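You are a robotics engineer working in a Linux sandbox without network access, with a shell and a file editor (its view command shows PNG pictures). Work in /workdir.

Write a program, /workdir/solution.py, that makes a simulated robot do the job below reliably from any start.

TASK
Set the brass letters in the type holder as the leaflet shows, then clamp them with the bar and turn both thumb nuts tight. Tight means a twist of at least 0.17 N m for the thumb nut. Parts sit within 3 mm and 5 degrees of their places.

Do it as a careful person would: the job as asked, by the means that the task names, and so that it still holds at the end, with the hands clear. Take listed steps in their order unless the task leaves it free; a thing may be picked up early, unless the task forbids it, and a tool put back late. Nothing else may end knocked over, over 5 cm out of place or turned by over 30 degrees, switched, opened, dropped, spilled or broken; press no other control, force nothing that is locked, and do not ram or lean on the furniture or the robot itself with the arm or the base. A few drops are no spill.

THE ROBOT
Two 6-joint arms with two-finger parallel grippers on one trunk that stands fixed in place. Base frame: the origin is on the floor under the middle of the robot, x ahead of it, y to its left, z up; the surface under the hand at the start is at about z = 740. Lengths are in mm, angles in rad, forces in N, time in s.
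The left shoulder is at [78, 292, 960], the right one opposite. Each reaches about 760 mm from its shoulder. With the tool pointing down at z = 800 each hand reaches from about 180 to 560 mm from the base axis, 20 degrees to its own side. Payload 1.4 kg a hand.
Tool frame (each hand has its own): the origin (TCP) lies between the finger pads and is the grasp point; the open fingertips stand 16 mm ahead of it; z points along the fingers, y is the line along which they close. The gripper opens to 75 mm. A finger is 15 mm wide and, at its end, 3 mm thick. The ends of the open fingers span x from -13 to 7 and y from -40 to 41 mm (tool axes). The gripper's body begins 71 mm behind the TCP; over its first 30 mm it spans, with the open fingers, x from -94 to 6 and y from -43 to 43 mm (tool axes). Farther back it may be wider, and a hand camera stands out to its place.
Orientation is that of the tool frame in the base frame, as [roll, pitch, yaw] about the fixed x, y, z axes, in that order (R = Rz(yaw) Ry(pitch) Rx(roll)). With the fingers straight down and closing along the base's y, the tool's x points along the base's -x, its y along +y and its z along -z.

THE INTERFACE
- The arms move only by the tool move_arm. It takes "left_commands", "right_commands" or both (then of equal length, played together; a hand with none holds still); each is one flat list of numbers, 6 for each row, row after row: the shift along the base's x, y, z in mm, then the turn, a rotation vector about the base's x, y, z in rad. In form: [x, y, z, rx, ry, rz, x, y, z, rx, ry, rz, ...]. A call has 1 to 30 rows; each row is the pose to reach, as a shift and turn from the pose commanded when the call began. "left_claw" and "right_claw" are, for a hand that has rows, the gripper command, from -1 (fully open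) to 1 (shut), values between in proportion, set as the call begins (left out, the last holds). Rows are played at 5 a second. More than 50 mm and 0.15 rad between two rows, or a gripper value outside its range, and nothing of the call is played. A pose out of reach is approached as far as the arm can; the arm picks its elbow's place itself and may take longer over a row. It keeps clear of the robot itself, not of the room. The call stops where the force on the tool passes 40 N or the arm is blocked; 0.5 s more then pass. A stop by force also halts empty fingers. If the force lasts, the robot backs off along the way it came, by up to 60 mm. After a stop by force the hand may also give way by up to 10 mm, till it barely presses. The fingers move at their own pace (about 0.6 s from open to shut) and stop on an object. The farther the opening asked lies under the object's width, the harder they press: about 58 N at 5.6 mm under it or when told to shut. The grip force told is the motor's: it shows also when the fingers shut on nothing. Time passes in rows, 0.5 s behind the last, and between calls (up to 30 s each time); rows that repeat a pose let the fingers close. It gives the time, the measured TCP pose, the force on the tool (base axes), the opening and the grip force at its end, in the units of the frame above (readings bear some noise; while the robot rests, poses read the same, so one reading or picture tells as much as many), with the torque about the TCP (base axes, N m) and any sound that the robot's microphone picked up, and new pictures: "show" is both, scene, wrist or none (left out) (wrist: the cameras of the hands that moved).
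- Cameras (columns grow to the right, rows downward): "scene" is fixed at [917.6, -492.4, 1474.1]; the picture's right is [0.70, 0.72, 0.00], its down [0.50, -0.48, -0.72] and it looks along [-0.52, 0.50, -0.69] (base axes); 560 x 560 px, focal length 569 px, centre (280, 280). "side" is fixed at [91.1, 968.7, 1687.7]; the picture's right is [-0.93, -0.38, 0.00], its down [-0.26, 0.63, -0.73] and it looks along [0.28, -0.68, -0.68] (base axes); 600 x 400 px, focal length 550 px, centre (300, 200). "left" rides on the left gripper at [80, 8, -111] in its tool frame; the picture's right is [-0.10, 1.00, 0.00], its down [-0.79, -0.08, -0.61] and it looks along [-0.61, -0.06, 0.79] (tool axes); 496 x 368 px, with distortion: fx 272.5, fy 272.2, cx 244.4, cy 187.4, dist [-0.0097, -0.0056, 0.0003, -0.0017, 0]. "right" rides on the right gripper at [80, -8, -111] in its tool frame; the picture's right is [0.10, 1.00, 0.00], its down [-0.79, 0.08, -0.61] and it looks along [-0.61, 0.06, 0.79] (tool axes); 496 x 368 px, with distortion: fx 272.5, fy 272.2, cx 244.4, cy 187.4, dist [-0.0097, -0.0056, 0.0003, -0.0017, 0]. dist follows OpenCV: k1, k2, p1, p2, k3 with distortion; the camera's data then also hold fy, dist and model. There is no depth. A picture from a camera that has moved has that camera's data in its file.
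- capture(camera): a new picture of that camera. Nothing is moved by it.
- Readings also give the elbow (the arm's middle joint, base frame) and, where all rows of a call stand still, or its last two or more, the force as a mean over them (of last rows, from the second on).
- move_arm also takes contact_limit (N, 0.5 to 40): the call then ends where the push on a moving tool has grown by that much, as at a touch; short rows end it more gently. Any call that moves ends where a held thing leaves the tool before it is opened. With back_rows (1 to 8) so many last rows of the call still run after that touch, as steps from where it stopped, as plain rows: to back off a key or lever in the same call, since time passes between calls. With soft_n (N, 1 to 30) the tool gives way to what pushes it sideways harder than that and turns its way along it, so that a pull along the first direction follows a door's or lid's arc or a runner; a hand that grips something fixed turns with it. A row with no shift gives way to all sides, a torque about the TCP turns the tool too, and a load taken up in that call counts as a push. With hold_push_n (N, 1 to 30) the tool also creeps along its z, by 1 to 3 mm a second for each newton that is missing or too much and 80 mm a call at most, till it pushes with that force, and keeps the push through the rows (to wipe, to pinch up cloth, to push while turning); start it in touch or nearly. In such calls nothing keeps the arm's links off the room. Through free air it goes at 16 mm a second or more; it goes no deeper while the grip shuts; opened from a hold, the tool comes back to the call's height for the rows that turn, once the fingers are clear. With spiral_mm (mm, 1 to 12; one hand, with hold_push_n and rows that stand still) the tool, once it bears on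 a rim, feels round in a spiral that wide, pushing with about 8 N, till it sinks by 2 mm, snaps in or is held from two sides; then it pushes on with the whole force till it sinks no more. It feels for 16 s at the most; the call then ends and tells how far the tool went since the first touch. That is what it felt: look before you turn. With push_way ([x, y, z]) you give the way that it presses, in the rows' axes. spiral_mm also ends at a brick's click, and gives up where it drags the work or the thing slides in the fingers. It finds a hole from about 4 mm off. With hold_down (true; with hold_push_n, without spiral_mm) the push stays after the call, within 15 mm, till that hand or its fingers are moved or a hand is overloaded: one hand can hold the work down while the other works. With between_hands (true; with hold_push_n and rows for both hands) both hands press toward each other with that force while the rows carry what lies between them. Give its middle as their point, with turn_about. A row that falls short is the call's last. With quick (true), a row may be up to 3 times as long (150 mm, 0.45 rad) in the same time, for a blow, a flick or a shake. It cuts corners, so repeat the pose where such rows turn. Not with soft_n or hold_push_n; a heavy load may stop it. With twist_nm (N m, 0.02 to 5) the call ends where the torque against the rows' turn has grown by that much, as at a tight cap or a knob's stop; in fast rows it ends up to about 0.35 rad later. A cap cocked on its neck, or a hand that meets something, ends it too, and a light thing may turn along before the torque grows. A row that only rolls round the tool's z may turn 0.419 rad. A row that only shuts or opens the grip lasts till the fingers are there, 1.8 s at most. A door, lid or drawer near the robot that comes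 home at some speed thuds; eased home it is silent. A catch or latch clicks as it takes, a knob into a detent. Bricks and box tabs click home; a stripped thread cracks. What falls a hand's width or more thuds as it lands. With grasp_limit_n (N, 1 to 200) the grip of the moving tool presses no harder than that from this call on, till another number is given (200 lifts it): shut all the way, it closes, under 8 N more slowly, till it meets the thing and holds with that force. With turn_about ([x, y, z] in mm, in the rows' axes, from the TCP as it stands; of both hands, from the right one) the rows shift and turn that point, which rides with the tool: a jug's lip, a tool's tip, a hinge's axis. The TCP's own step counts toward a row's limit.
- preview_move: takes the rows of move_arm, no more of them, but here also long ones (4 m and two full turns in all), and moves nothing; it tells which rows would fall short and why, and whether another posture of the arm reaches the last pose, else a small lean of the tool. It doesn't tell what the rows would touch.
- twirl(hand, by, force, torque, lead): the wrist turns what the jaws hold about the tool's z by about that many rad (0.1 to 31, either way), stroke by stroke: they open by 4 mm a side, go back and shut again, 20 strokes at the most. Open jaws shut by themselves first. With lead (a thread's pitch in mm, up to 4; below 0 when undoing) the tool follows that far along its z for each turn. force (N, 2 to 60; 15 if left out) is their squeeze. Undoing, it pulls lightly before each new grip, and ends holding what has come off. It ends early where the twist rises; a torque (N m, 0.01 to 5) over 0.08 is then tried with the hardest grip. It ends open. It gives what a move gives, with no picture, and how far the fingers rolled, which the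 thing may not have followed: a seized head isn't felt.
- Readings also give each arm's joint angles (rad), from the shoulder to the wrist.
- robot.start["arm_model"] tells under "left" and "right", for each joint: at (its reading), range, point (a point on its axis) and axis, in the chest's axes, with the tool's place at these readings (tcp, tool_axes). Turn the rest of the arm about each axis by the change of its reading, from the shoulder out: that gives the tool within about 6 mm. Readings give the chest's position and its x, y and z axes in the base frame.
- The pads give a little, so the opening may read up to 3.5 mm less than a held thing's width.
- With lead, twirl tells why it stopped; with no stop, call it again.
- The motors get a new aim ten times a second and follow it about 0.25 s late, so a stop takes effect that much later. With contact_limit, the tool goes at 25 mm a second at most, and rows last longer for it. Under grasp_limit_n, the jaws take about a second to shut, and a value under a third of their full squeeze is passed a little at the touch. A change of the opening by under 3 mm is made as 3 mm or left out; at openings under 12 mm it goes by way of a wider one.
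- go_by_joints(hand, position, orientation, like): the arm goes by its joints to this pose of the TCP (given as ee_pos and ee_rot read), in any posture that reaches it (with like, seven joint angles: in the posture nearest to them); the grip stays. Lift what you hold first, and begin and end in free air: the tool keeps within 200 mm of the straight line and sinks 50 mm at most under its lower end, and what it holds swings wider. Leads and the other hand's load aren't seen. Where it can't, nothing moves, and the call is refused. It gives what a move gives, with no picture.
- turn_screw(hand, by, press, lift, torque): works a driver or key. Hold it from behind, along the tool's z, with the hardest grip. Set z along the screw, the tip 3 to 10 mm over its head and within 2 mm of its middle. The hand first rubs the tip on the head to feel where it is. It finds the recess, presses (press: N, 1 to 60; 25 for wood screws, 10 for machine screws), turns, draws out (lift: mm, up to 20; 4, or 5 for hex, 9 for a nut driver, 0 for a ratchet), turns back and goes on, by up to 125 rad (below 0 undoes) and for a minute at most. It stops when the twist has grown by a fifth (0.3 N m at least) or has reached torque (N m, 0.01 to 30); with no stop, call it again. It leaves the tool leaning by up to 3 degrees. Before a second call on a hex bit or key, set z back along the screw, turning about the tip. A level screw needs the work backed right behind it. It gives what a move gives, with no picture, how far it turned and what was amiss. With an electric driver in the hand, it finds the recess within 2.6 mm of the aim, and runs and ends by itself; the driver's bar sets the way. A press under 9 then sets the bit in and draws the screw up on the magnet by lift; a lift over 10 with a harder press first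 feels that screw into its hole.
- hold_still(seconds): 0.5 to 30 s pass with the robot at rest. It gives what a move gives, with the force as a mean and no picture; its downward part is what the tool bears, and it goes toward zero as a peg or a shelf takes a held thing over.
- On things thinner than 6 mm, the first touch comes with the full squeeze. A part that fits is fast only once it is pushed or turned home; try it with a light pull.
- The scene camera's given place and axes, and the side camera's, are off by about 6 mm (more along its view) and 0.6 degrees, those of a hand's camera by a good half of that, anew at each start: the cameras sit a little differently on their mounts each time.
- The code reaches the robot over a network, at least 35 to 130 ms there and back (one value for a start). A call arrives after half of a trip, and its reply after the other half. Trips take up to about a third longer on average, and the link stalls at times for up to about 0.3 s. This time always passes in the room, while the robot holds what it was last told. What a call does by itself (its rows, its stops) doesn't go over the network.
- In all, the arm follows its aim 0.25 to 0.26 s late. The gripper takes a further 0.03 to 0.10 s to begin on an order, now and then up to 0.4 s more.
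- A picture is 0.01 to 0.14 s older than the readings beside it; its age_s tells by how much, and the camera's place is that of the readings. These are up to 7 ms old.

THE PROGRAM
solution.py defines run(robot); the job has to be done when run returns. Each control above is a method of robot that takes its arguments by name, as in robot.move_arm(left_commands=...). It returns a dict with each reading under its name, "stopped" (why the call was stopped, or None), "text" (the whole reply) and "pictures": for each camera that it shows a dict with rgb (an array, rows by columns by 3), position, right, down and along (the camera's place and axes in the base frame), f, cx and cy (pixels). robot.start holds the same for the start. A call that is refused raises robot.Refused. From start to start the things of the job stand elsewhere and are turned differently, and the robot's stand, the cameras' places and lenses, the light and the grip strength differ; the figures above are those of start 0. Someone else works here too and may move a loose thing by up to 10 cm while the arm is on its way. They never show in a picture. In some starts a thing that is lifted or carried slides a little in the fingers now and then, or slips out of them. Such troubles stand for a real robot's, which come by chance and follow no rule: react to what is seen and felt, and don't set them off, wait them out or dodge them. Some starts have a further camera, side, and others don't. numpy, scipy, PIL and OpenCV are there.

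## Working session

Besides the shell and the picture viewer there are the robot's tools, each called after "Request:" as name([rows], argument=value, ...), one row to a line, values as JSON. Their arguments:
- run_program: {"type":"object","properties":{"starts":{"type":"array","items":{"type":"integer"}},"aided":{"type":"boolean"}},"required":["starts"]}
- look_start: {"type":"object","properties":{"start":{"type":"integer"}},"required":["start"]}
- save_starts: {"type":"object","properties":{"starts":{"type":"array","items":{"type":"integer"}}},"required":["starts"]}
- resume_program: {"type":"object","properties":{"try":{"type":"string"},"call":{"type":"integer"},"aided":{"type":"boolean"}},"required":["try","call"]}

Start 0 reads:
clock: 0.0
left_ee_pos: [279.5, 185.1, 1002.4]
left_ee_rot: [3.136, 0.007, 3.134]
left_force: [0.7, 0.5, -0.8]
left_ft_torque: [-0.01, -0.01, 0.0]
left_opening: 75.0
left_grip_force: 0.1
left_joint angles: [0.417, 0.058, 0.0, 1.677, 1.405, 1.578, 0.41]
left_elbow: [92.1, 285.9, 1224.1]
right_ee_pos: [323.0, -81.9, 960.5]
right_ee_rot: [3.138, 0.009, -3.131]
right_force: [-0.9, -0.3, -0.6]
right_ft_torque: [-0.03, -0.03, 0.0]
right_opening: 75.0
right_grip_force: 0.1
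right_joint angles: [0.62, 0.4, 0.0, 1.419, 1.312, 1.573, 0.609]
right_elbow: [160.2, -229.1, 1203.1]
chest position: [-0.0, 0.0, 959.9]
chest axes: [[1.0, -0.0004, 0.0], [0.0004, 1.0, 0.0], [0.0, 0.0, 1.0]]
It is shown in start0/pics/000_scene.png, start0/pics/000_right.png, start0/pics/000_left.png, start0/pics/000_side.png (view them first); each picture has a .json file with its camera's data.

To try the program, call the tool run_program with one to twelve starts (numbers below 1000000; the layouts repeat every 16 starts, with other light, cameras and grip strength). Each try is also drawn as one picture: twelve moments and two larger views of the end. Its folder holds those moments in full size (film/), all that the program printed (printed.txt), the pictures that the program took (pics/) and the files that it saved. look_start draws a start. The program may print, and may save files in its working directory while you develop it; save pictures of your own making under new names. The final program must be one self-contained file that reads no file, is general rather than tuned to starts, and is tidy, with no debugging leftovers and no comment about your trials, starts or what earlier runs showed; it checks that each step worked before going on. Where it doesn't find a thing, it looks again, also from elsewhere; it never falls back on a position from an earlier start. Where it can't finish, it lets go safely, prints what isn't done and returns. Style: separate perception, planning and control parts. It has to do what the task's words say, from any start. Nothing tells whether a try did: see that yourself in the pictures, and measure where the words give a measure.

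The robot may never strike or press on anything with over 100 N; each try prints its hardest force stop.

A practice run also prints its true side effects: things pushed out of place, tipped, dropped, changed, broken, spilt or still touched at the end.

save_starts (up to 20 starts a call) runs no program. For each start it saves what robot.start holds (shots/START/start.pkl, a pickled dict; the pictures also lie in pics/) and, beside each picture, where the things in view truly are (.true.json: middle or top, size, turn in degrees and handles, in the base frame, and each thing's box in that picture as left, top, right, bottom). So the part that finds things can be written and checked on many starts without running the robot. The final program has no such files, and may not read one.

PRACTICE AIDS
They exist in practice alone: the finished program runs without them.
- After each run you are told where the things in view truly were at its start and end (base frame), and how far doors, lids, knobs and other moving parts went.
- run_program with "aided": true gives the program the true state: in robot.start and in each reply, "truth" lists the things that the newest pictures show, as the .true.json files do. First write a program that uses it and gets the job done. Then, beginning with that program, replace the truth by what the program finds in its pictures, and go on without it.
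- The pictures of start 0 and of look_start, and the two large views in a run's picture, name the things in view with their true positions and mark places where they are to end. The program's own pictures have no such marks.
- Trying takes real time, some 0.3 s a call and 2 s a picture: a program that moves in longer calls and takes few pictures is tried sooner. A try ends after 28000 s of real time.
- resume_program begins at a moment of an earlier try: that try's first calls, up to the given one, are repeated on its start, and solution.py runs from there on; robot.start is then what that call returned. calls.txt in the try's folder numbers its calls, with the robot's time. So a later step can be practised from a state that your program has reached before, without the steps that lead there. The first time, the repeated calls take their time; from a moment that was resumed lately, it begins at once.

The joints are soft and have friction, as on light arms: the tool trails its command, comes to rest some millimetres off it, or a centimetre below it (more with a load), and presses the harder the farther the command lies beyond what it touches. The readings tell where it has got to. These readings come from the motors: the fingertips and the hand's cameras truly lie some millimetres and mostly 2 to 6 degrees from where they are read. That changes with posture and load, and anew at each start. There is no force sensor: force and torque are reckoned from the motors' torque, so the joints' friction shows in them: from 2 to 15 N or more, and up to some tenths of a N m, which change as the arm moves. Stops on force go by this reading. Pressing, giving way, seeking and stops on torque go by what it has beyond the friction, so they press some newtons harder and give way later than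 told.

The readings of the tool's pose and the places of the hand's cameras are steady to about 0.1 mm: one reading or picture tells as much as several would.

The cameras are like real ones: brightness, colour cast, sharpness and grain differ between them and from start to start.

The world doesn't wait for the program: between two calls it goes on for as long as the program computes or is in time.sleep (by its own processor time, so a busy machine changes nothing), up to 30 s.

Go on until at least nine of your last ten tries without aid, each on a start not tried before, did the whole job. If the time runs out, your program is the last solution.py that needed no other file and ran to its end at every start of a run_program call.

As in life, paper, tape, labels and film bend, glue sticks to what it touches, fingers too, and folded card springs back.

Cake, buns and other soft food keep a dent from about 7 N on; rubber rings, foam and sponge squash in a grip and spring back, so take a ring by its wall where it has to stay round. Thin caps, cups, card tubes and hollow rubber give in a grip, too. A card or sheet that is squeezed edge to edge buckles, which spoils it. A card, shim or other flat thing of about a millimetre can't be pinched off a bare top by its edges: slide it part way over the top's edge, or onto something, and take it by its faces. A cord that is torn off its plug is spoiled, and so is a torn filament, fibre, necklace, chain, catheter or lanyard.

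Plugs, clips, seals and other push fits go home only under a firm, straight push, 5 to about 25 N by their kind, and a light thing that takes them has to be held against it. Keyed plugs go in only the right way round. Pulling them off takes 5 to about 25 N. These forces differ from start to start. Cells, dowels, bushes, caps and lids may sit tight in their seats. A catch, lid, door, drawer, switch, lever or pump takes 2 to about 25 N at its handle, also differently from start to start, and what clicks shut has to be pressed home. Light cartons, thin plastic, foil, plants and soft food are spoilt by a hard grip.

```bash
cd /workdir; ls -laR . | head -50; for f in start0/pics/*.json; do echo $f; cat $f; echo; done; nproc; free -g; python3 -c "import cv2, scipy, numpy; print(cv2.__version__, scipy.__version__, numpy.__version__)"
```

```text
.:
total 16
drwxr-xr-x  4 agent agent 4096 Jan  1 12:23 .
drwxr-xr-x 22 root  root  4096 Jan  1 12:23 ..
drwxr-xr-x  2 agent agent 4096 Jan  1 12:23 pics
drwxr-xr-x  3 agent agent 4096 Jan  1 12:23 start0

./pics:
total 8
drwxr-xr-x 2 agent agent 4096 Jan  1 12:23 .
drwxr-xr-x 4 agent agent 4096 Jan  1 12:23 ..

./start0:
total 12
drwxr-xr-x 3 agent agent 4096 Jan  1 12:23 .
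drwxr-xr-x 4 agent agent 4096 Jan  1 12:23 ..
drwxr-xr-x 2 agent agent 4096 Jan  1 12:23 pics

./start0/pics:
total 1480
drwxr-xr-x 2 agent agent   4096 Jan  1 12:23 .
drwxr-xr-x 3 agent agent   4096 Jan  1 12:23 ..
-rw-r--r-- 1 agent agent    277 Jan  1  1970 000_left.json
-rw-r--r-- 1 agent agent 250741 Jan  1  1970 000_left.png
-rw-r--r-- 1 agent agent    275 Jan  1  1970 000_right.json
-rw-r--r-- 1 agent agent 233573 Jan  1  1970 000_right.png
-rw-r--r-- 1 agent agent    195 Jan  1  1970 000_scene.json
-rw-r--r-- 1 agent agent 558488 Jan  1  1970 000_scene.png
-rw-r--r-- 1 agent agent    195 Jan  1  1970 000_side.json
-rw-r--r-- 1 agent agent 434383 Jan  1  1970 000_side.png
start0/pics/000_left.json
{"position": [197.3, 192.2, 1113.4], "right": [0.1056, 0.9944, 0.0059], "down": [0.7823, -0.0868, 0.6168], "along": [0.6139, -0.0605, -0.7871], "f": 272.5, "cx": 244.4, "cy": 187.4, "fy": 272.2, "dist": [-0.0097, -0.0056, 0.0003, -0.0017, 0], "model": "radial", "age_s": 0.034}
start0/pics/000_right.json
{"position": [241.4, -90.6, 1071.6], "right": [-0.1065, 0.9943, 0.003], "down": [0.7817, 0.0819, 0.6184], "along": [0.6145, 0.0682, -0.7859], "f": 272.5, "cx": 244.4, "cy": 187.4, "fy": 272.2, "dist": [-0.0097, -0.0056, 0.0003, -0.0017, 0], "model": "radial", "age_s": 0.029}
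start0/pics/000_scene.json
{"position": [917.6, -492.4, 1474.1], "right": [0.6956, 0.7184, 0.0], "down": [0.4989, -0.4831, -0.7195], "along": [-0.5169, 0.5005, -0.6945], "f": 569.4, "cx": 280.0, "cy": 280.0, "age_s": 0.03}
start0/pics/000_side.json
{"position": [91.1, 968.7, 1687.7], "right": [-0.9269, -0.3754, 0.0], "down": [-0.2553, 0.6305, -0.733], "along": [0.2751, -0.6794, -0.6803], "f": 549.5, "cx": 300.0, "cy": 200.0, "age_s": 0.036}
2
               total        used        free      shared  buff/cache   available
Mem:               3           0           3           0           0           3
Swap:              0           0           0
4.12.0 1.16.1 2.3.5
```

View /workdir/start0/pics/000_scene.png

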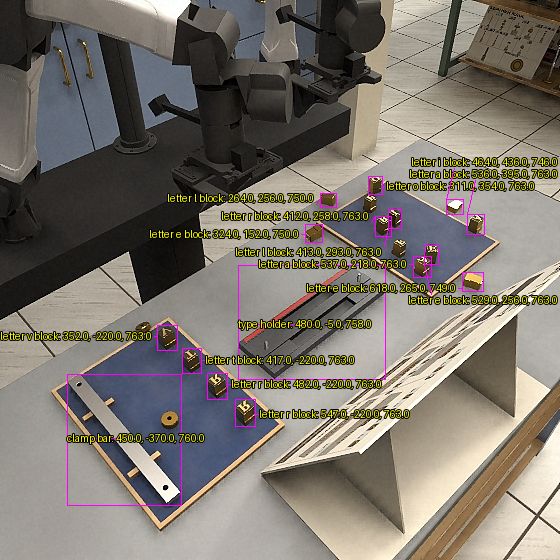

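View /workdir/start0/pics/000_right.png

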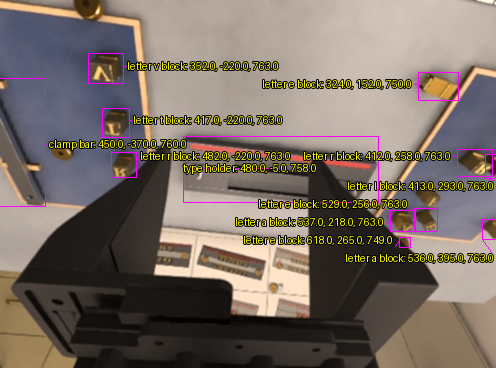

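View /workdir/start0/pics/000_left.png

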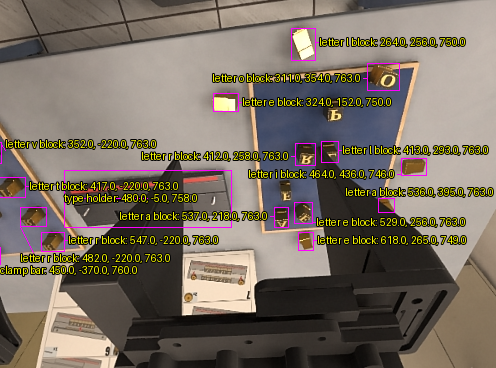

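View /workdir/start0/pics/000_side.png

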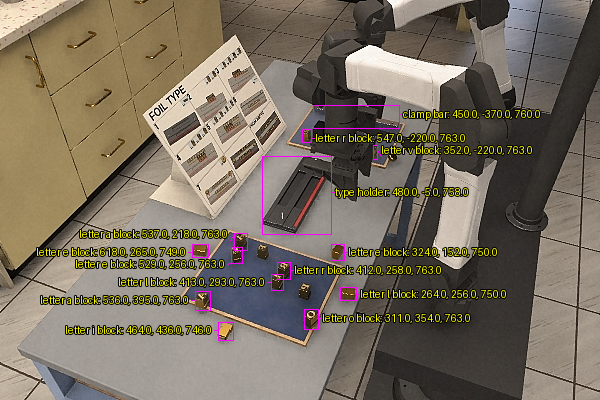

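Request:
save_starts(starts=[0,1,2,3,4,5,6,7,8,9,10,11,12,13,14,15])

```text
shots/0: start.pkl, pics/000_scene.true.json, pics/000_right.true.json, pics/000_left.true.json, pics/000_side.true.json
shots/1: start.pkl, pics/000_scene.true.json, pics/000_right.true.json, pics/000_left.true.json, pics/000_side.true.json
shots/2: start.pkl, pics/000_scene.true.json, pics/000_right.true.json, pics/000_left.true.json, pics/000_side.true.json
shots/3: start.pkl, pics/000_scene.true.json, pics/000_right.true.json, pics/000_left.true.json, pics/000_side.true.json
shots/4: start.pkl, pics/000_scene.true.json, pics/000_right.true.json, pics/000_left.true.json, pics/000_side.true.json
shots/5: start.pkl, pics/000_scene.true.json, pics/000_right.true.json, pics/000_left.true.json, pics/000_side.true.json
shots/6: start.pkl, pics/000_scene.true.json, pics/000_right.true.json, pics/000_left.true.json, pics/000_side.true.json
shots/7: start.pkl, pics/000_scene.true.json, pics/000_right.true.json, pics/000_left.true.json, pics/000_side.true.json
shots/8: start.pkl, pics/000_scene.true.json, pics/000_right.true.json, pics/000_left.true.json, pics/000_side.true.json
shots/9: start.pkl, pics/000_scene.true.json, pics/000_right.true.json, pics/000_left.true.json, pics/000_side.true.json
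shots/10: start.pkl, pics/000_scene.true.json, pics/000_right.true.json, pics/000_left.true.json, pics/000_side.true.json
shots/11: start.pkl, pics/000_scene.true.json, pics/000_right.true.json, pics/000_left.true.json, pics/000_side.true.json
shots/12: start.pkl, pics/000_scene.true.json, pics/000_right.true.json, pics/000_left.true.json, pics/000_side.true.json
shots/13: start.pkl, pics/000_scene.true.json, pics/000_right.true.json, pics/000_left.true.json, pics/000_side.true.json
shots/14: start.pkl, pics/000_scene.true.json, pics/000_right.true.json, pics/000_left.true.json, pics/000_side.true.json
shots/15: start.pkl, pics/000_scene.true.json, pics/000_right.true.json, pics/000_left.true.json, pics/000_side.true.json
```

Request:
look_start(start=1)

```text
clock: 0.0
left_ee_pos: [323.3, 229.5, 992.3]
left_ee_rot: [3.132, 0.007, 3.138]
left_force: [-0.3, 0.1, 1.4]
left_ft_torque: [0.01, -0.03, 0.02]
left_opening: 75.1
left_grip_force: 0.2
left_joint angles: [0.23, 0.161, 0.0, 1.6, 1.375, 1.58, 0.227]
left_elbow: [121.0, 286.1, 1220.9]
right_ee_pos: [266.2, -73.3, 1006.5]
right_ee_rot: [3.138, 0.018, -3.135]
right_force: [0.8, 0.0, -0.4]
right_ft_torque: [0.01, -0.03, 0.0]
right_opening: 75.1
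right_grip_force: 0.0
right_joint angles: [0.742, 0.246, 0.0, 1.44, 1.442, 1.58, 0.735]
right_elbow: [121.9, -243.0, 1215.9]
chest position: [-0.1, 0.0, 960.0]
chest axes: [[1.0, -0.0004, 0.0], [0.0004, 1.0, 0.0], [0.0, 0.0, 1.0]]
pictures: runs/002_start1/pics/000_scene.png, runs/002_start1/pics/000_right.png, runs/002_start1/pics/000_left.png, runs/002_start1/pics/000_side.png
```

```bash
cd /workdir; ls shots/0 shots/0/pics; cat shots/0/pics/000_scene.true.json; python3 -c "
import pickle
s=pickle.load(open('shots/0/start.pkl','rb'))
for k,v in s.items():
    if k=='pictures':
        for c,p in v.items(): print(c,{a:(b if a!='rgb' else b.shape) for a,b in p.items()})
    else: print(k,v)
"
```

```text
shots/0:
pics
start.pkl

shots/0/pics:
000_left.json
000_left.png
000_left.true.json
000_right.json
000_right.png
000_right.true.json
000_scene.json
000_scene.png
000_scene.true.json
000_side.json
000_side.png
000_side.true.json
{"time_s": 0.0, "things": [{"name": "type holder", "centre": [480.0, -5.0, 758.0], "size": [270.0, 86.0, 37.0], "yaw": -90.0, "tilt": 0, "foot_top_z": [740.0, 777.0], "box": [238, 265, 385, 379]}, {"name": "letter o block", "centre": [311.0, 354.0, 763.0], "size": [21.0, 22.0, 31.0], "yaw": 70.0, "tilt": 0, "foot_top_z": [748.0, 779.0], "box": [368, 176, 382, 194]}, {"name": "letter r block", "centre": [412.0, 258.0, 763.0], "size": [20.0, 22.0, 31.0], "yaw": -102.0, "tilt": 0, "foot_top_z": [748.0, 779.0], "box": [375, 216, 391, 236]}, {"name": "letter r block", "centre": [547.0, -220.0, 763.0], "size": [20.0, 22.0, 31.0], "yaw": -90.0, "tilt": 0, "foot_top_z": [748.0, 779.0], "box": [235, 399, 255, 426]}, {"name": "letter a block", "centre": [536.0, 395.0, 763.0], "size": [21.0, 22.0, 31.0], "yaw": -89.0, "tilt": 0, "foot_top_z": [748.0, 779.0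], "box": [467, 214, 484, 234]}, {"name": "letter v block", "centre": [352.0, -220.0, 763.0], "size": [22.0, 22.0, 31.0], "yaw": -90.0, "tilt": 0, "foot_top_z": [748.0, 779.0], "box": [157, 325, 177, 350]}, {"name": "letter e block", "centre": [618.0, 265.0, 749.0], "size": [18.0, 22.0, 31.0], "yaw": 98.0, "tilt": 90, "foot_top_z": [740.0, 758.0], "box": [462, 272, 483, 291]}, {"name": "letter l block", "centre": [413.0, 293.0, 763.0], "size": [17.0, 22.0, 31.0], "yaw": -91.0, "tilt": 0, "foot_top_z": [748.0, 779.0], "box": [388, 209, 401, 228]}, {"name": "letter a block", "centre": [537.0, 218.0, 763.0], "size": [21.0, 22.0, 31.0], "yaw": -90.0, "tilt": 0, "foot_top_z": [748.0, 779.0], "box": [413, 256, 431, 277]}, {"name": "letter t block", "centre": [417.0, -220.0, 763.0], "size": [19.0, 22.0, 31.0], "yaw": -90.0, "tilt": 0, "foot_top_z": [748.0, 779.0], "box": [182, 348, 201, 373]}, {"name": "letter e block", "centre": [324.0, 152.0, 750.0], "size": [18.0, 22.0, 31.0], "yaw": -7.0, "tilt": 96, "foot_top_z": [738.0, 763.0], "box": [305, 224, 322, 242]}, {"name": "letter l block", "centre": [264.0, 256.0, 750.0], "size": [17.0, 22.0, 31.0], "yaw": 110.0, "tilt": 96, "foot_top_z": [738.0, 763.0], "box": [320, 193, 336, 207]}, {"name": "letter i block", "centre": [464.0, 436.0, 746.0], "size": [13.0, 22.0, 31.0], "yaw": -51.0, "tilt": 90, "foot_top_z": [740.0, 753.0], "box": [446, 199, 463, 214]}, {"name": "letter e block", "centre": [529.0, 256.0, 763.0], "size": [18.0, 22.0, 31.0], "yaw": -138.0, "tilt": 0, "foot_top_z": [748.0, 779.0], "box": [424, 245, 438, 264]}, {"name": "letter r block", "centre": [482.0, -220.0, 763.0], "size": [20.0, 22.0, 31.0], "yaw": -90.0, "tilt": 0, "foot_top_z": [748.0, 779.0], "box": [207, 373, 227, 399]}, {"name": "clamp bar", "centre":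 [450.0, -370.0, 760.0], "size": [260.0, 21.0, 8.0], "yaw": 0.0, "tilt": 0, "foot_top_z": [756.0, 764.0], "box": [67, 374, 181, 505]}]}stopped None
text clock: 0.0
left_ee_pos: [279.5, 185.1, 1002.4]
left_ee_rot: [3.136, 0.007, 3.134]
left_force: [0.7, 0.5, -0.8]
left_ft_torque: [-0.01, -0.01, 0.0]
left_opening: 75.0
left_grip_force: 0.1
left_joint angles: [0.417, 0.058, 0.0, 1.677, 1.405, 1.578, 0.41]
left_elbow: [92.1, 285.9, 1224.1]
right_ee_pos: [323.0, -81.9, 960.5]
right_ee_rot: [3.138, 0.009, -3.131]
right_force: [-0.9, -0.3, -0.6]
right_ft_torque: [-0.03, -0.03, 0.0]
right_opening: 75.0
right_grip_force: 0.1
right_joint angles: [0.62, 0.4, 0.0, 1.419, 1.312, 1.573, 0.609]
right_elbow: [160.2, -229.1, 1203.1]
chest position: [-0.0, 0.0, 959.9]
chest axes: [[1.0, -0.0004, 0.0], [0.0004, 1.0, 0.0], [0.0, 0.0, 1.0]]
clock 0.0
left_ee_pos [279.5, 185.1, 1002.4]
left_ee_rot [3.136, 0.007, 3.134]
left_force [0.7, 0.5, -0.8]
left_ft_torque [-0.01, -0.01, 0.0]
left_opening 75.0
left_grip_force 0.1
left_joint angles [0.417, 0.058, 0.0, 1.677, 1.405, 1.578, 0.41]
left_elbow [92.1, 285.9, 1224.1]
right_ee_pos [323.0, -81.9, 960.5]
right_ee_rot [3.138, 0.009, -3.131]
right_force [-0.9, -0.3, -0.6]
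right_ft_torque [-0.03, -0.03, 0.0]
right_opening 75.0
right_grip_force 0.1
right_joint angles [0.62, 0.4, 0.0, 1.419, 1.312, 1.573, 0.609]
right_elbow [160.2, -229.1, 1203.1]
chest position [-0.0, 0.0, 959.9]
chest axes [[1.0, -0.0004, 0.0], [0.0004, 1.0, 0.0], [0.0, 0.0, 1.0]]
scene {'position': array([ 917.6, -492.4, 1474.1]), 'right': array([0.6956, 0.7184, 0.    ]), 'down': array([ 0.4989, -0.4831, -0.7195]), 'along': array([-0.5169,  0.5005, -0.6945]), 'f': 569.4, 'cx': 280.0, 'cy': 280.0, 'age_s': 0.03, 'rgb': (560, 560, 3)}
right {'position': array([ 241.4,  -90.6, 1071.6]), 'right': array([-0.1065,  0.9943,  0.003 ]), 'down': array([0.7817, 0.0819, 0.6184]), 'along': array([ 0.6145,  0.0682, -0.7859]), 'f': 272.5, 'cx': 244.4, 'cy': 187.4, 'fy': 272.2, 'dist': array([-0.0097, -0.0056,  0.0003, -0.0017,  0.    ]), 'model': 'radial', 'age_s': 0.029, 'rgb': (368, 496, 3)}
left {'position': array([ 197.3,  192.2, 1113.4]), 'right': array([0.1056, 0.9944, 0.0059]), 'down': array([ 0.7823, -0.0868,  0.6168]), 'along': array([ 0.6139, -0.0605, -0.7871]), 'f': 272.5, 'cx': 244.4, 'cy': 187.4, 'fy': 272.2, 'dist': array([-0.0097, -0.0056,  0.0003, -0.0017,  0.    ]), 'model': 'radial', 'age_s': 0.034, 'rgb': (368, 496, 3)}
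side {'position': array([  91.1,  968.7, 1687.7]), 'right': array([-0.9269, -0.3754,  0.    ]), 'down': array([-0.2553,  0.6305, -0.733 ]), 'along': array([ 0.2751, -0.6794, -0.6803]), 'f': 549.5, 'cx': 300.0, 'cy': 200.0, 'age_s': 0.036, 'rgb': (400, 600, 3)}
arm_model {'left': {'at': [0.41644, 0.05707, 0.0, 1.67639, 1.40429, 1.57865, 0.40945], 'range': [[-2.58309, 3.01942], [-1.53589, 2.05949], [0.0, 0.0], [0.03491, 3.05433], [-1.53589, 1.53589], [0.03491, 3.10669], [-2.05949, 2.05949]], 'point': [[60.0, 300.0, -40.9], [78.3, 291.9, 0.0], [78.3, 291.9, 0.0], [92.0, 285.8, 263.6], [322.0, 184.1, 283.1], [358.4, 168.0, 209.3], [322.6, 184.2, 173.8]], 'axis': [[0.0, 0.0, -1.0], [0.4045, 0.9146, 0.0], [0.0, 0.0, 0.0], [0.4045, 0.9146, 0.0], [0.4045, 0.9146, 0.0], [0.9145, -0.4045, 0.0039], [-0.0067, -0.0055, 1.0]], 'slides': [False, False, False, False, False, False, False], 'tcp': [279.4, 185.2, 42.5], 'tool_axes': [[-1.0, 0.0069, -0.0067], [0.0069, 1.0, 0.0056], [0.0067, 0.0055, -1.0]]}, 'right': {'at': [0.61959, 0.40003, 0.0, 1.41965, 1.31336, 1.57219, 0.60912], 'range': [[-2.58309, 3.01942], [-1.53589, 2.05949], [0.0, 0.0], [0.03491, 3.05433], [-1.53589, 1.53589], [0.03491, 3.10669], [-2.05949, 2.05949]], 'point': [[60.0, -300.0, -40.9], [76.3, -288.4, 0.0], [76.3, -288.4, 0.0], [160.0, -228.7, 243.2], [365.3, -82.2, 241.0], [398.0, -58.9, 167.3], [366.1, -81.7, 131.7]], 'axis': [[0.0, 0.0, 1.0], [-0.5807, 0.8141, 0.0], [0.0, 0.0, 0.0], [-0.5807, 0.8141, 0.0], [-0.5807, 0.8141, 0.0], [-0.8141, -0.5807, -0.0087], [0.0078, 0.0039, -1.0]], 'slides': [False, False, False, False, False, False, False], 'tcp': [323.1, -81.7, 0.4], 'tool_axes': [[-0.9999, -0.0103, -0.0079], [-0.0104, 0.9999, 0.0038], [0.0078, 0.0039, -1.0]]}}
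```

```bash
cd /workdir; python3 -c "
import cv2,numpy as np
ims=[cv2.imread(f'shots/{i}/pics/000_scene.png') for i in range(16)]
for k in range(4):
    a=ims[4*k:4*k+4]
    cv2.imwrite(f'pics/sc{k}.png',np.vstack([np.hstack(a[:2]),np.hstack(a[2:])]))
im=cv2.imread('shots/0/pics/000_side.png')
cv2.imwrite('pics/leaf.png',cv2.resize(im[25:225,130:300],None,fx=5,fy=5,interpolation=cv2.INTER_CUBIC))
"
```

```text
(no output)
```

View /workdir/pics/sc0.png

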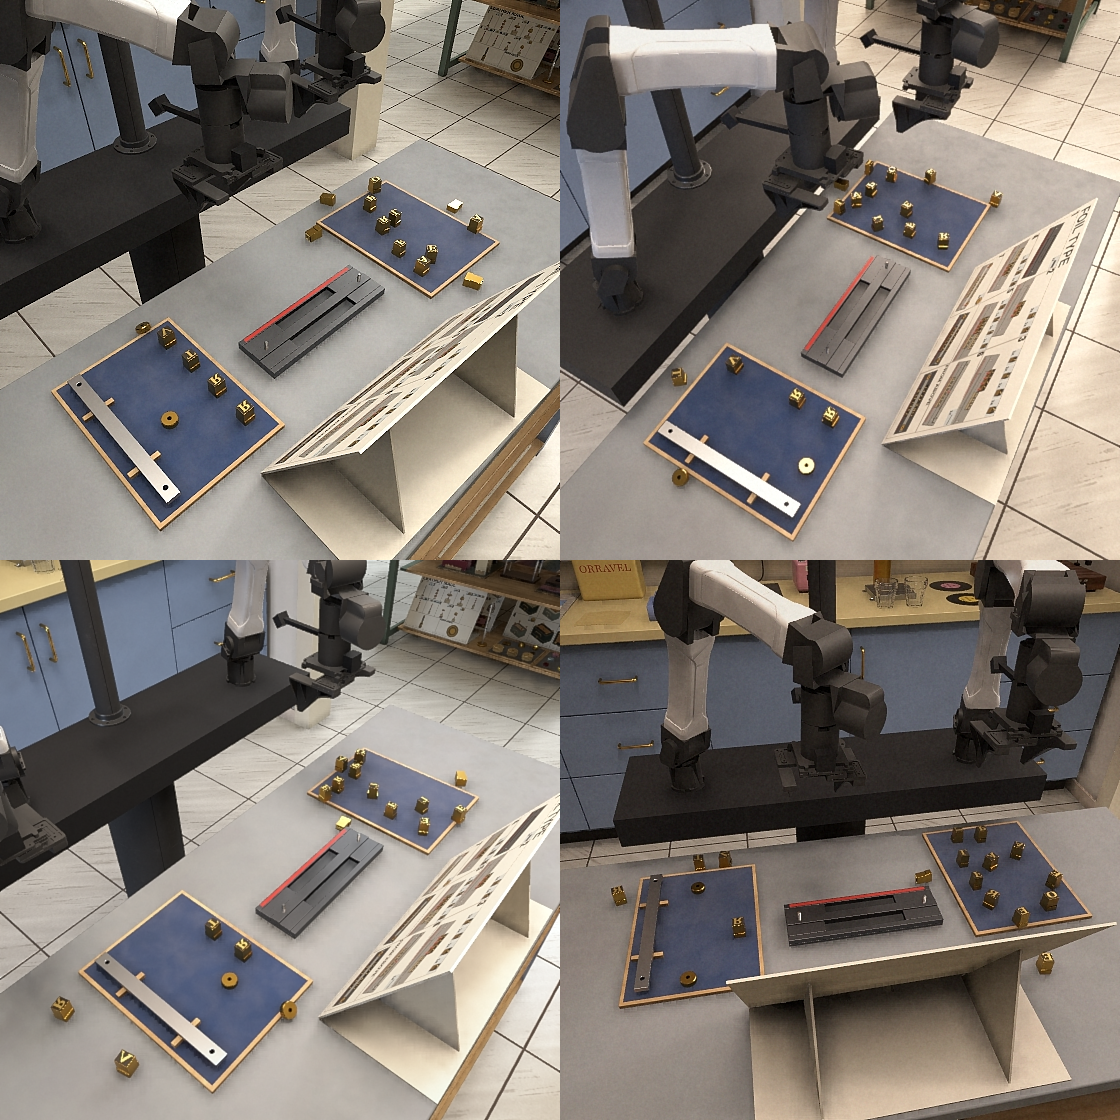

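View /workdir/pics/leaf.png

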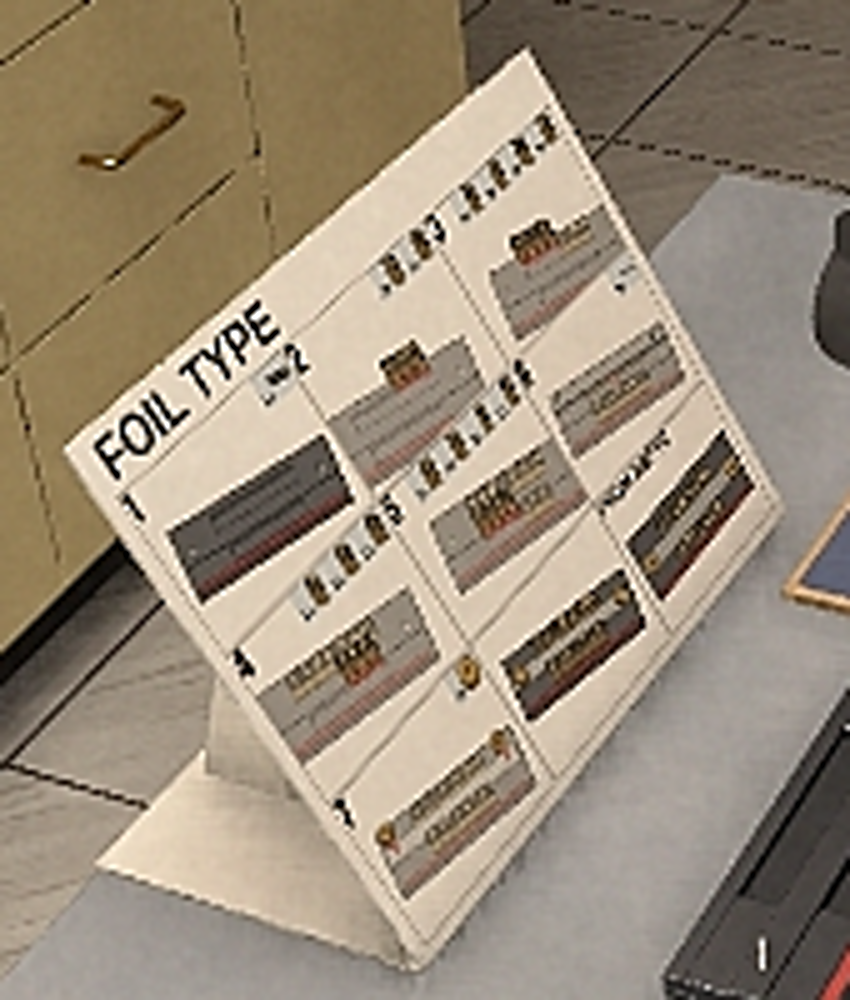

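```bash
cd /workdir; cat > truth.py <<'E'
import json,glob,sys
def truth(i):
    d={}
    for f in glob.glob(f'shots/{i}/pics/*.true.json'):
        for t in json.load(open(f))['things']:
            d[(t['name'],tuple(t['centre']))]=t
    return [d[k] for k in sorted(d)]
if __name__=='__main__':
  for i in map(int,sys.argv[1:]):
    print('---',i)
    for t in truth(i):
        print(' ',t['name'],t['centre'],t['size'],t['yaw'],t['tilt'],{k:v for k,v in t.items() if k not in('name','centre','size','yaw','tilt','box')})
E
python3 truth.py 0 1 2 3 4 5
```

```text
--- 0
  clamp bar [450.0, -370.0, 760.0] [260.0, 21.0, 8.0] 0.0 0 {'foot_top_z': [756.0, 764.0]}
  letter a block [536.0, 395.0, 763.0] [21.0, 22.0, 31.0] -89.0 0 {'foot_top_z': [748.0, 779.0]}
  letter a block [537.0, 218.0, 763.0] [21.0, 22.0, 31.0] -90.0 0 {'foot_top_z': [748.0, 779.0]}
  letter e block [324.0, 152.0, 750.0] [18.0, 22.0, 31.0] -7.0 96 {'foot_top_z': [738.0, 763.0]}
  letter e block [529.0, 256.0, 763.0] [18.0, 22.0, 31.0] -138.0 0 {'foot_top_z': [748.0, 779.0]}
  letter e block [618.0, 265.0, 749.0] [18.0, 22.0, 31.0] 98.0 90 {'foot_top_z': [740.0, 758.0]}
  letter i block [464.0, 436.0, 746.0] [13.0, 22.0, 31.0] -51.0 90 {'foot_top_z': [740.0, 753.0]}
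  letter l block [264.0, 256.0, 750.0] [17.0, 22.0, 31.0] 110.0 96 {'foot_top_z': [738.0, 763.0]}
  letter l block [413.0, 293.0, 763.0] [17.0, 22.0, 31.0] -91.0 0 {'foot_top_z': [748.0, 779.0]}
  letter o block [311.0, 354.0, 763.0] [21.0, 22.0, 31.0] 70.0 0 {'foot_top_z': [748.0, 779.0]}
  letter r block [412.0, 258.0, 763.0] [20.0, 22.0, 31.0] -102.0 0 {'foot_top_z': [748.0, 779.0]}
  letter r block [482.0, -220.0, 763.0] [20.0, 22.0, 31.0] -90.0 0 {'foot_top_z': [748.0, 779.0]}
  letter r block [547.0, -220.0, 763.0] [20.0, 22.0, 31.0] -90.0 0 {'foot_top_z': [748.0, 779.0]}
  letter t block [417.0, -220.0, 763.0] [19.0, 22.0, 31.0] -90.0 0 {'foot_top_z': [748.0, 779.0]}
  letter v block [352.0, -220.0, 763.0] [22.0, 22.0, 31.0] -90.0 0 {'foot_top_z': [748.0, 779.0]}
  type holder [480.0, -5.0, 758.0] [270.0, 86.0, 37.0] -90.0 0 {'foot_top_z': [740.0, 777.0]}
--- 1
  clamp bar [350.0, -420.0, 760.0] [260.0, 21.0, 8.0] 0.0 0 {'foot_top_z': [756.0, 764.0]}
  letter a block [235.0, 191.0, 763.0] [21.0, 22.0, 31.0] 39.0 0 {'foot_top_z': [748.0, 779.0]}
  letter a block [496.0, 355.0, 755.0] [21.0, 22.0, 31.0] 179.0 0 {'foot_top_z': [740.0, 771.0]}
  letter e block [173.0, 232.0, 749.0] [18.0, 22.0, 31.0] -37.0 90 {'foot_top_z': [740.0, 758.0]}
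  letter e block [343.0, 341.0, 763.0] [18.0, 22.0, 31.0] 161.0 0 {'foot_top_z': [748.0, 779.0]}
  letter e block [344.0, 219.0, 763.0] [18.0, 22.0, 31.0] -101.0 0 {'foot_top_z': [748.0, 779.0]}
  letter i block [208.0, 300.0, 763.0] [13.0, 22.0, 31.0] 179.0 0 {'foot_top_z': [748.0, 779.0]}
  letter l block [214.0, 155.0, 763.0] [17.0, 22.0, 31.0] -99.0 0 {'foot_top_z': [748.0, 779.0]}
  letter l block [309.0, 152.0, 763.0] [17.0, 22.0, 31.0] 141.0 0 {'foot_top_z': [748.0, 779.0]}
  letter o block [264.0, 304.0, 763.0] [21.0, 22.0, 31.0] 100.0 0 {'foot_top_z': [748.0, 779.0]}
  letter r block [382.0, -270.0, 763.0] [20.0, 22.0, 31.0] -90.0 0 {'foot_top_z': [748.0, 779.0]}
  letter r block [447.0, -270.0, 763.0] [20.0, 22.0, 31.0] -90.0 0 {'foot_top_z': [748.0, 779.0]}
  letter r block [449.0, 175.0, 763.0] [20.0, 22.0, 31.0] -152.0 0 {'foot_top_z': [748.0, 779.0]}
  letter t block [181.0, -336.0, 755.0] [19.0, 22.0, 31.0] -50.0 0 {'foot_top_z': [740.0, 771.0]}
  letter v block [252.0, -270.0, 763.0] [22.0, 22.0, 31.0] -90.0 0 {'foot_top_z': [748.0, 779.0]}
  type holder [380.0, -55.0, 758.0] [270.0, 86.0, 37.0] -90.0 0 {'foot_top_z': [740.0, 777.0]}
--- 2
  clamp bar [500.0, -370.0, 760.0] [260.0, 21.0, 8.0] 0.0 0 {'foot_top_z': [756.0, 764.0]}
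  letter a block [365.0, 287.0, 763.0] [21.0, 22.0, 31.0] -179.0 0 {'foot_top_z': [748.0, 779.0]}
  letter a block [586.0, 424.0, 750.0] [21.0, 22.0, 31.0] -57.0 90 {'foot_top_z': [740.0, 761.0]}
  letter e block [399.0, 180.0, 763.0] [18.0, 22.0, 31.0] 166.0 0 {'foot_top_z': [748.0, 779.0]}
  letter e block [607.0, 219.0, 763.0] [18.0, 22.0, 31.0] 28.0 0 {'foot_top_z': [748.0, 779.0]}
  letter e block [643.0, 297.0, 763.0] [18.0, 22.0, 31.0] -98.0 0 {'foot_top_z': [748.0, 779.0]}
  letter i block [473.0, 140.0, 746.0] [13.0, 22.0, 31.0] -28.0 90 {'foot_top_z': [740.0, 753.0]}
  letter l block [471.0, 250.0, 763.0] [17.0, 22.0, 31.0] 120.0 0 {'foot_top_z': [748.0, 779.0]}
  letter l block [573.0, 274.0, 763.0] [17.0, 22.0, 31.0] 79.0 0 {'foot_top_z': [748.0, 779.0]}
  letter o block [382.0, 335.0, 763.0] [21.0, 22.0, 31.0] -170.0 0 {'foot_top_z': [748.0, 779.0]}
  letter r block [397.0, -459.0, 755.0] [20.0, 22.0, 31.0] -74.0 0 {'foot_top_z': [740.0, 771.0]}
  letter r block [403.0, 220.0, 763.0] [20.0, 22.0, 31.0] -90.0 0 {'foot_top_z': [748.0, 779.0]}
  letter r block [532.0, -220.0, 763.0] [20.0, 22.0, 31.0] -90.0 0 {'foot_top_z': [748.0, 779.0]}
  letter t block [467.0, -220.0, 763.0] [19.0, 22.0, 31.0] -90.0 0 {'foot_top_z': [748.0, 779.0]}
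  letter v block [532.0, -453.0, 755.0] [22.0, 22.0, 31.0] 13.0 0 {'foot_top_z': [740.0, 771.0]}
  type holder [530.0, -5.0, 758.0] [270.0, 86.0, 37.0] -90.0 0 {'foot_top_z': [740.0, 777.0]}
--- 3
  clamp bar [350.0, -370.0, 760.0] [260.0, 21.0, 8.0] 0.0 0 {'foot_top_z': [756.0, 764.0]}
  letter a block [279.0, 332.0, 763.0] [21.0, 22.0, 31.0] -130.0 0 {'foot_top_z': [748.0, 779.0]}
  letter a block [301.0, 267.0, 763.0] [21.0, 22.0, 31.0] -64.0 0 {'foot_top_z': [748.0, 779.0]}
  letter e block [371.0, 362.0, 763.0] [18.0, 22.0, 31.0] 26.0 0 {'foot_top_z': [748.0, 779.0]}
  letter e block [448.0, 260.0, 763.0] [18.0, 22.0, 31.0] 102.0 0 {'foot_top_z': [748.0, 779.0]}
  letter e block [542.0, 258.0, 755.0] [18.0, 22.0, 31.0] 81.0 0 {'foot_top_z': [740.0, 771.0]}
  letter i block [307.0, 130.0, 750.0] [13.0, 22.0, 31.0] 4.0 96 {'foot_top_z': [738.0, 763.0]}
  letter l block [209.0, 233.0, 763.0] [17.0, 22.0, 31.0] -2.0 0 {'foot_top_z': [748.0, 779.0]}
  letter l block [282.0, 217.0, 763.0] [17.0, 22.0, 31.0] -89.0 0 {'foot_top_z': [748.0, 779.0]}
  letter o block [421.0, 327.0, 763.0] [21.0, 22.0, 31.0] 94.0 0 {'foot_top_z': [748.0, 779.0]}
  letter r block [256.0, -435.0, 755.0] [20.0, 22.0, 31.0] 105.0 0 {'foot_top_z': [740.0, 771.0]}
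  letter r block [382.0, -220.0, 763.0] [20.0, 22.0, 31.0] -90.0 0 {'foot_top_z': [748.0, 779.0]}
  letter r block [398.0, 227.0, 763.0] [20.0, 22.0, 31.0] 38.0 0 {'foot_top_z': [748.0, 779.0]}
  letter t block [192.0, -292.0, 755.0] [19.0, 22.0, 31.0] -87.0 0 {'foot_top_z': [740.0, 771.0]}
  letter v block [190.0, -242.0, 755.0] [22.0, 22.0, 31.0] -13.0 0 {'foot_top_z': [740.0, 771.0]}
  type holder [380.0, -5.0, 758.0] [270.0, 86.0, 37.0] -90.0 0 {'foot_top_z': [740.0, 777.0]}
--- 4
  clamp bar [500.0, -370.0, 760.0] [260.0, 21.0, 8.0] 0.0 0 {'foot_top_z': [756.0, 764.0]}
  letter a block [480.0, 279.0, 763.0] [21.0, 22.0, 31.0] -44.0 0 {'foot_top_z': [748.0, 779.0]}
  letter a block [597.0, 311.0, 763.0] [21.0, 22.0, 31.0] 134.0 0 {'foot_top_z': [748.0, 779.0]}
  letter e block [367.0, 296.0, 763.0] [18.0, 22.0, 31.0] -165.0 0 {'foot_top_z': [748.0, 779.0]}
  letter e block [535.0, 257.0, 763.0] [18.0, 22.0, 31.0] 37.0 0 {'foot_top_z': [748.0, 779.0]}
  letter e block [560.0, 357.0, 763.0] [18.0, 22.0, 31.0] 11.0 0 {'foot_top_z': [748.0, 779.0]}
  letter i block [419.0, 140.0, 750.0] [13.0, 22.0, 31.0] 173.0 96 {'foot_top_z': [738.0, 763.0]}
  letter l block [327.0, 202.0, 755.0] [17.0, 22.0, 31.0] 43.0 0 {'foot_top_z': [740.0, 771.0]}
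  letter l block [439.0, 254.0, 763.0] [17.0, 22.0, 31.0] 87.0 0 {'foot_top_z': [748.0, 779.0]}
  letter o block [544.0, 435.0, 750.0] [21.0, 22.0, 31.0] 157.0 96 {'foot_top_z': [738.0, 763.0]}
  letter r block [548.0, -459.0, 755.0] [20.0, 22.0, 31.0] -126.0 0 {'foot_top_z': [740.0, 771.0]}
  letter r block [597.0, -220.0, 763.0] [20.0, 22.0, 31.0] -90.0 0 {'foot_top_z': [748.0, 779.0]}
  letter r block [597.0, 263.0, 763.0] [20.0, 22.0, 31.0] -131.0 0 {'foot_top_z': [748.0, 779.0]}
  letter t block [467.0, -220.0, 763.0] [19.0, 22.0, 31.0] -90.0 0 {'foot_top_z': [748.0, 779.0]}
  letter v block [402.0, -220.0, 763.0] [22.0, 22.0, 31.0] -90.0 0 {'foot_top_z': [748.0, 779.0]}
  type holder [530.0, -5.0, 758.0] [270.0, 86.0, 37.0] -90.0 0 {'foot_top_z': [740.0, 777.0]}
--- 5
  clamp bar [450.0, -470.0, 760.0] [260.0, 21.0, 8.0] 0.0 0 {'foot_top_z': [756.0, 764.0]}
  letter a block [423.0, 234.0, 763.0] [21.0, 22.0, 31.0] 98.0 0 {'foot_top_z': [748.0, 779.0]}
  letter a block [586.0, 170.0, 763.0] [21.0, 22.0, 31.0] 93.0 0 {'foot_top_z': [748.0, 779.0]}
  letter e block [416.0, 45.0, 750.0] [18.0, 22.0, 31.0] 166.0 96 {'foot_top_z': [738.0, 763.0]}
  letter e block [424.0, 127.0, 763.0] [18.0, 22.0, 31.0] 60.0 0 {'foot_top_z': [748.0, 779.0]}
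  letter e block [534.0, 109.0, 763.0] [18.0, 22.0, 31.0] 65.0 0 {'foot_top_z': [748.0, 779.0]}
  letter i block [413.0, 292.0, 763.0] [13.0, 22.0, 31.0] -128.0 0 {'foot_top_z': [748.0, 779.0]}
  letter l block [308.0, 184.0, 763.0] [17.0, 22.0, 31.0] -169.0 0 {'foot_top_z': [748.0, 779.0]}
  letter l block [523.0, 190.0, 763.0] [17.0, 22.0, 31.0] -144.0 0 {'foot_top_z': [748.0, 779.0]}
  letter o block [353.0, 250.0, 763.0] [21.0, 22.0, 31.0] -90.0 0 {'foot_top_z': [748.0, 779.0]}
  letter r block [353.0, 120.0, 763.0] [20.0, 22.0, 31.0] -90.0 0 {'foot_top_z': [748.0, 779.0]}
  letter r block [482.0, -320.0, 763.0] [20.0, 22.0, 31.0] -90.0 0 {'foot_top_z': [748.0, 779.0]}
  letter r block [547.0, -320.0, 763.0] [20.0, 22.0, 31.0] -90.0 0 {'foot_top_z': [748.0, 779.0]}
  letter t block [282.0, -400.0, 755.0] [19.0, 22.0, 31.0] 120.0 0 {'foot_top_z': [740.0, 771.0]}
  letter v block [458.0, -539.0, 755.0] [22.0, 22.0, 31.0] 65.0 0 {'foot_top_z': [740.0, 771.0]}
  type holder [480.0, -105.0, 758.0] [270.0, 86.0, 37.0] -90.0 0 {'foot_top_z': [740.0, 777.0]}
```

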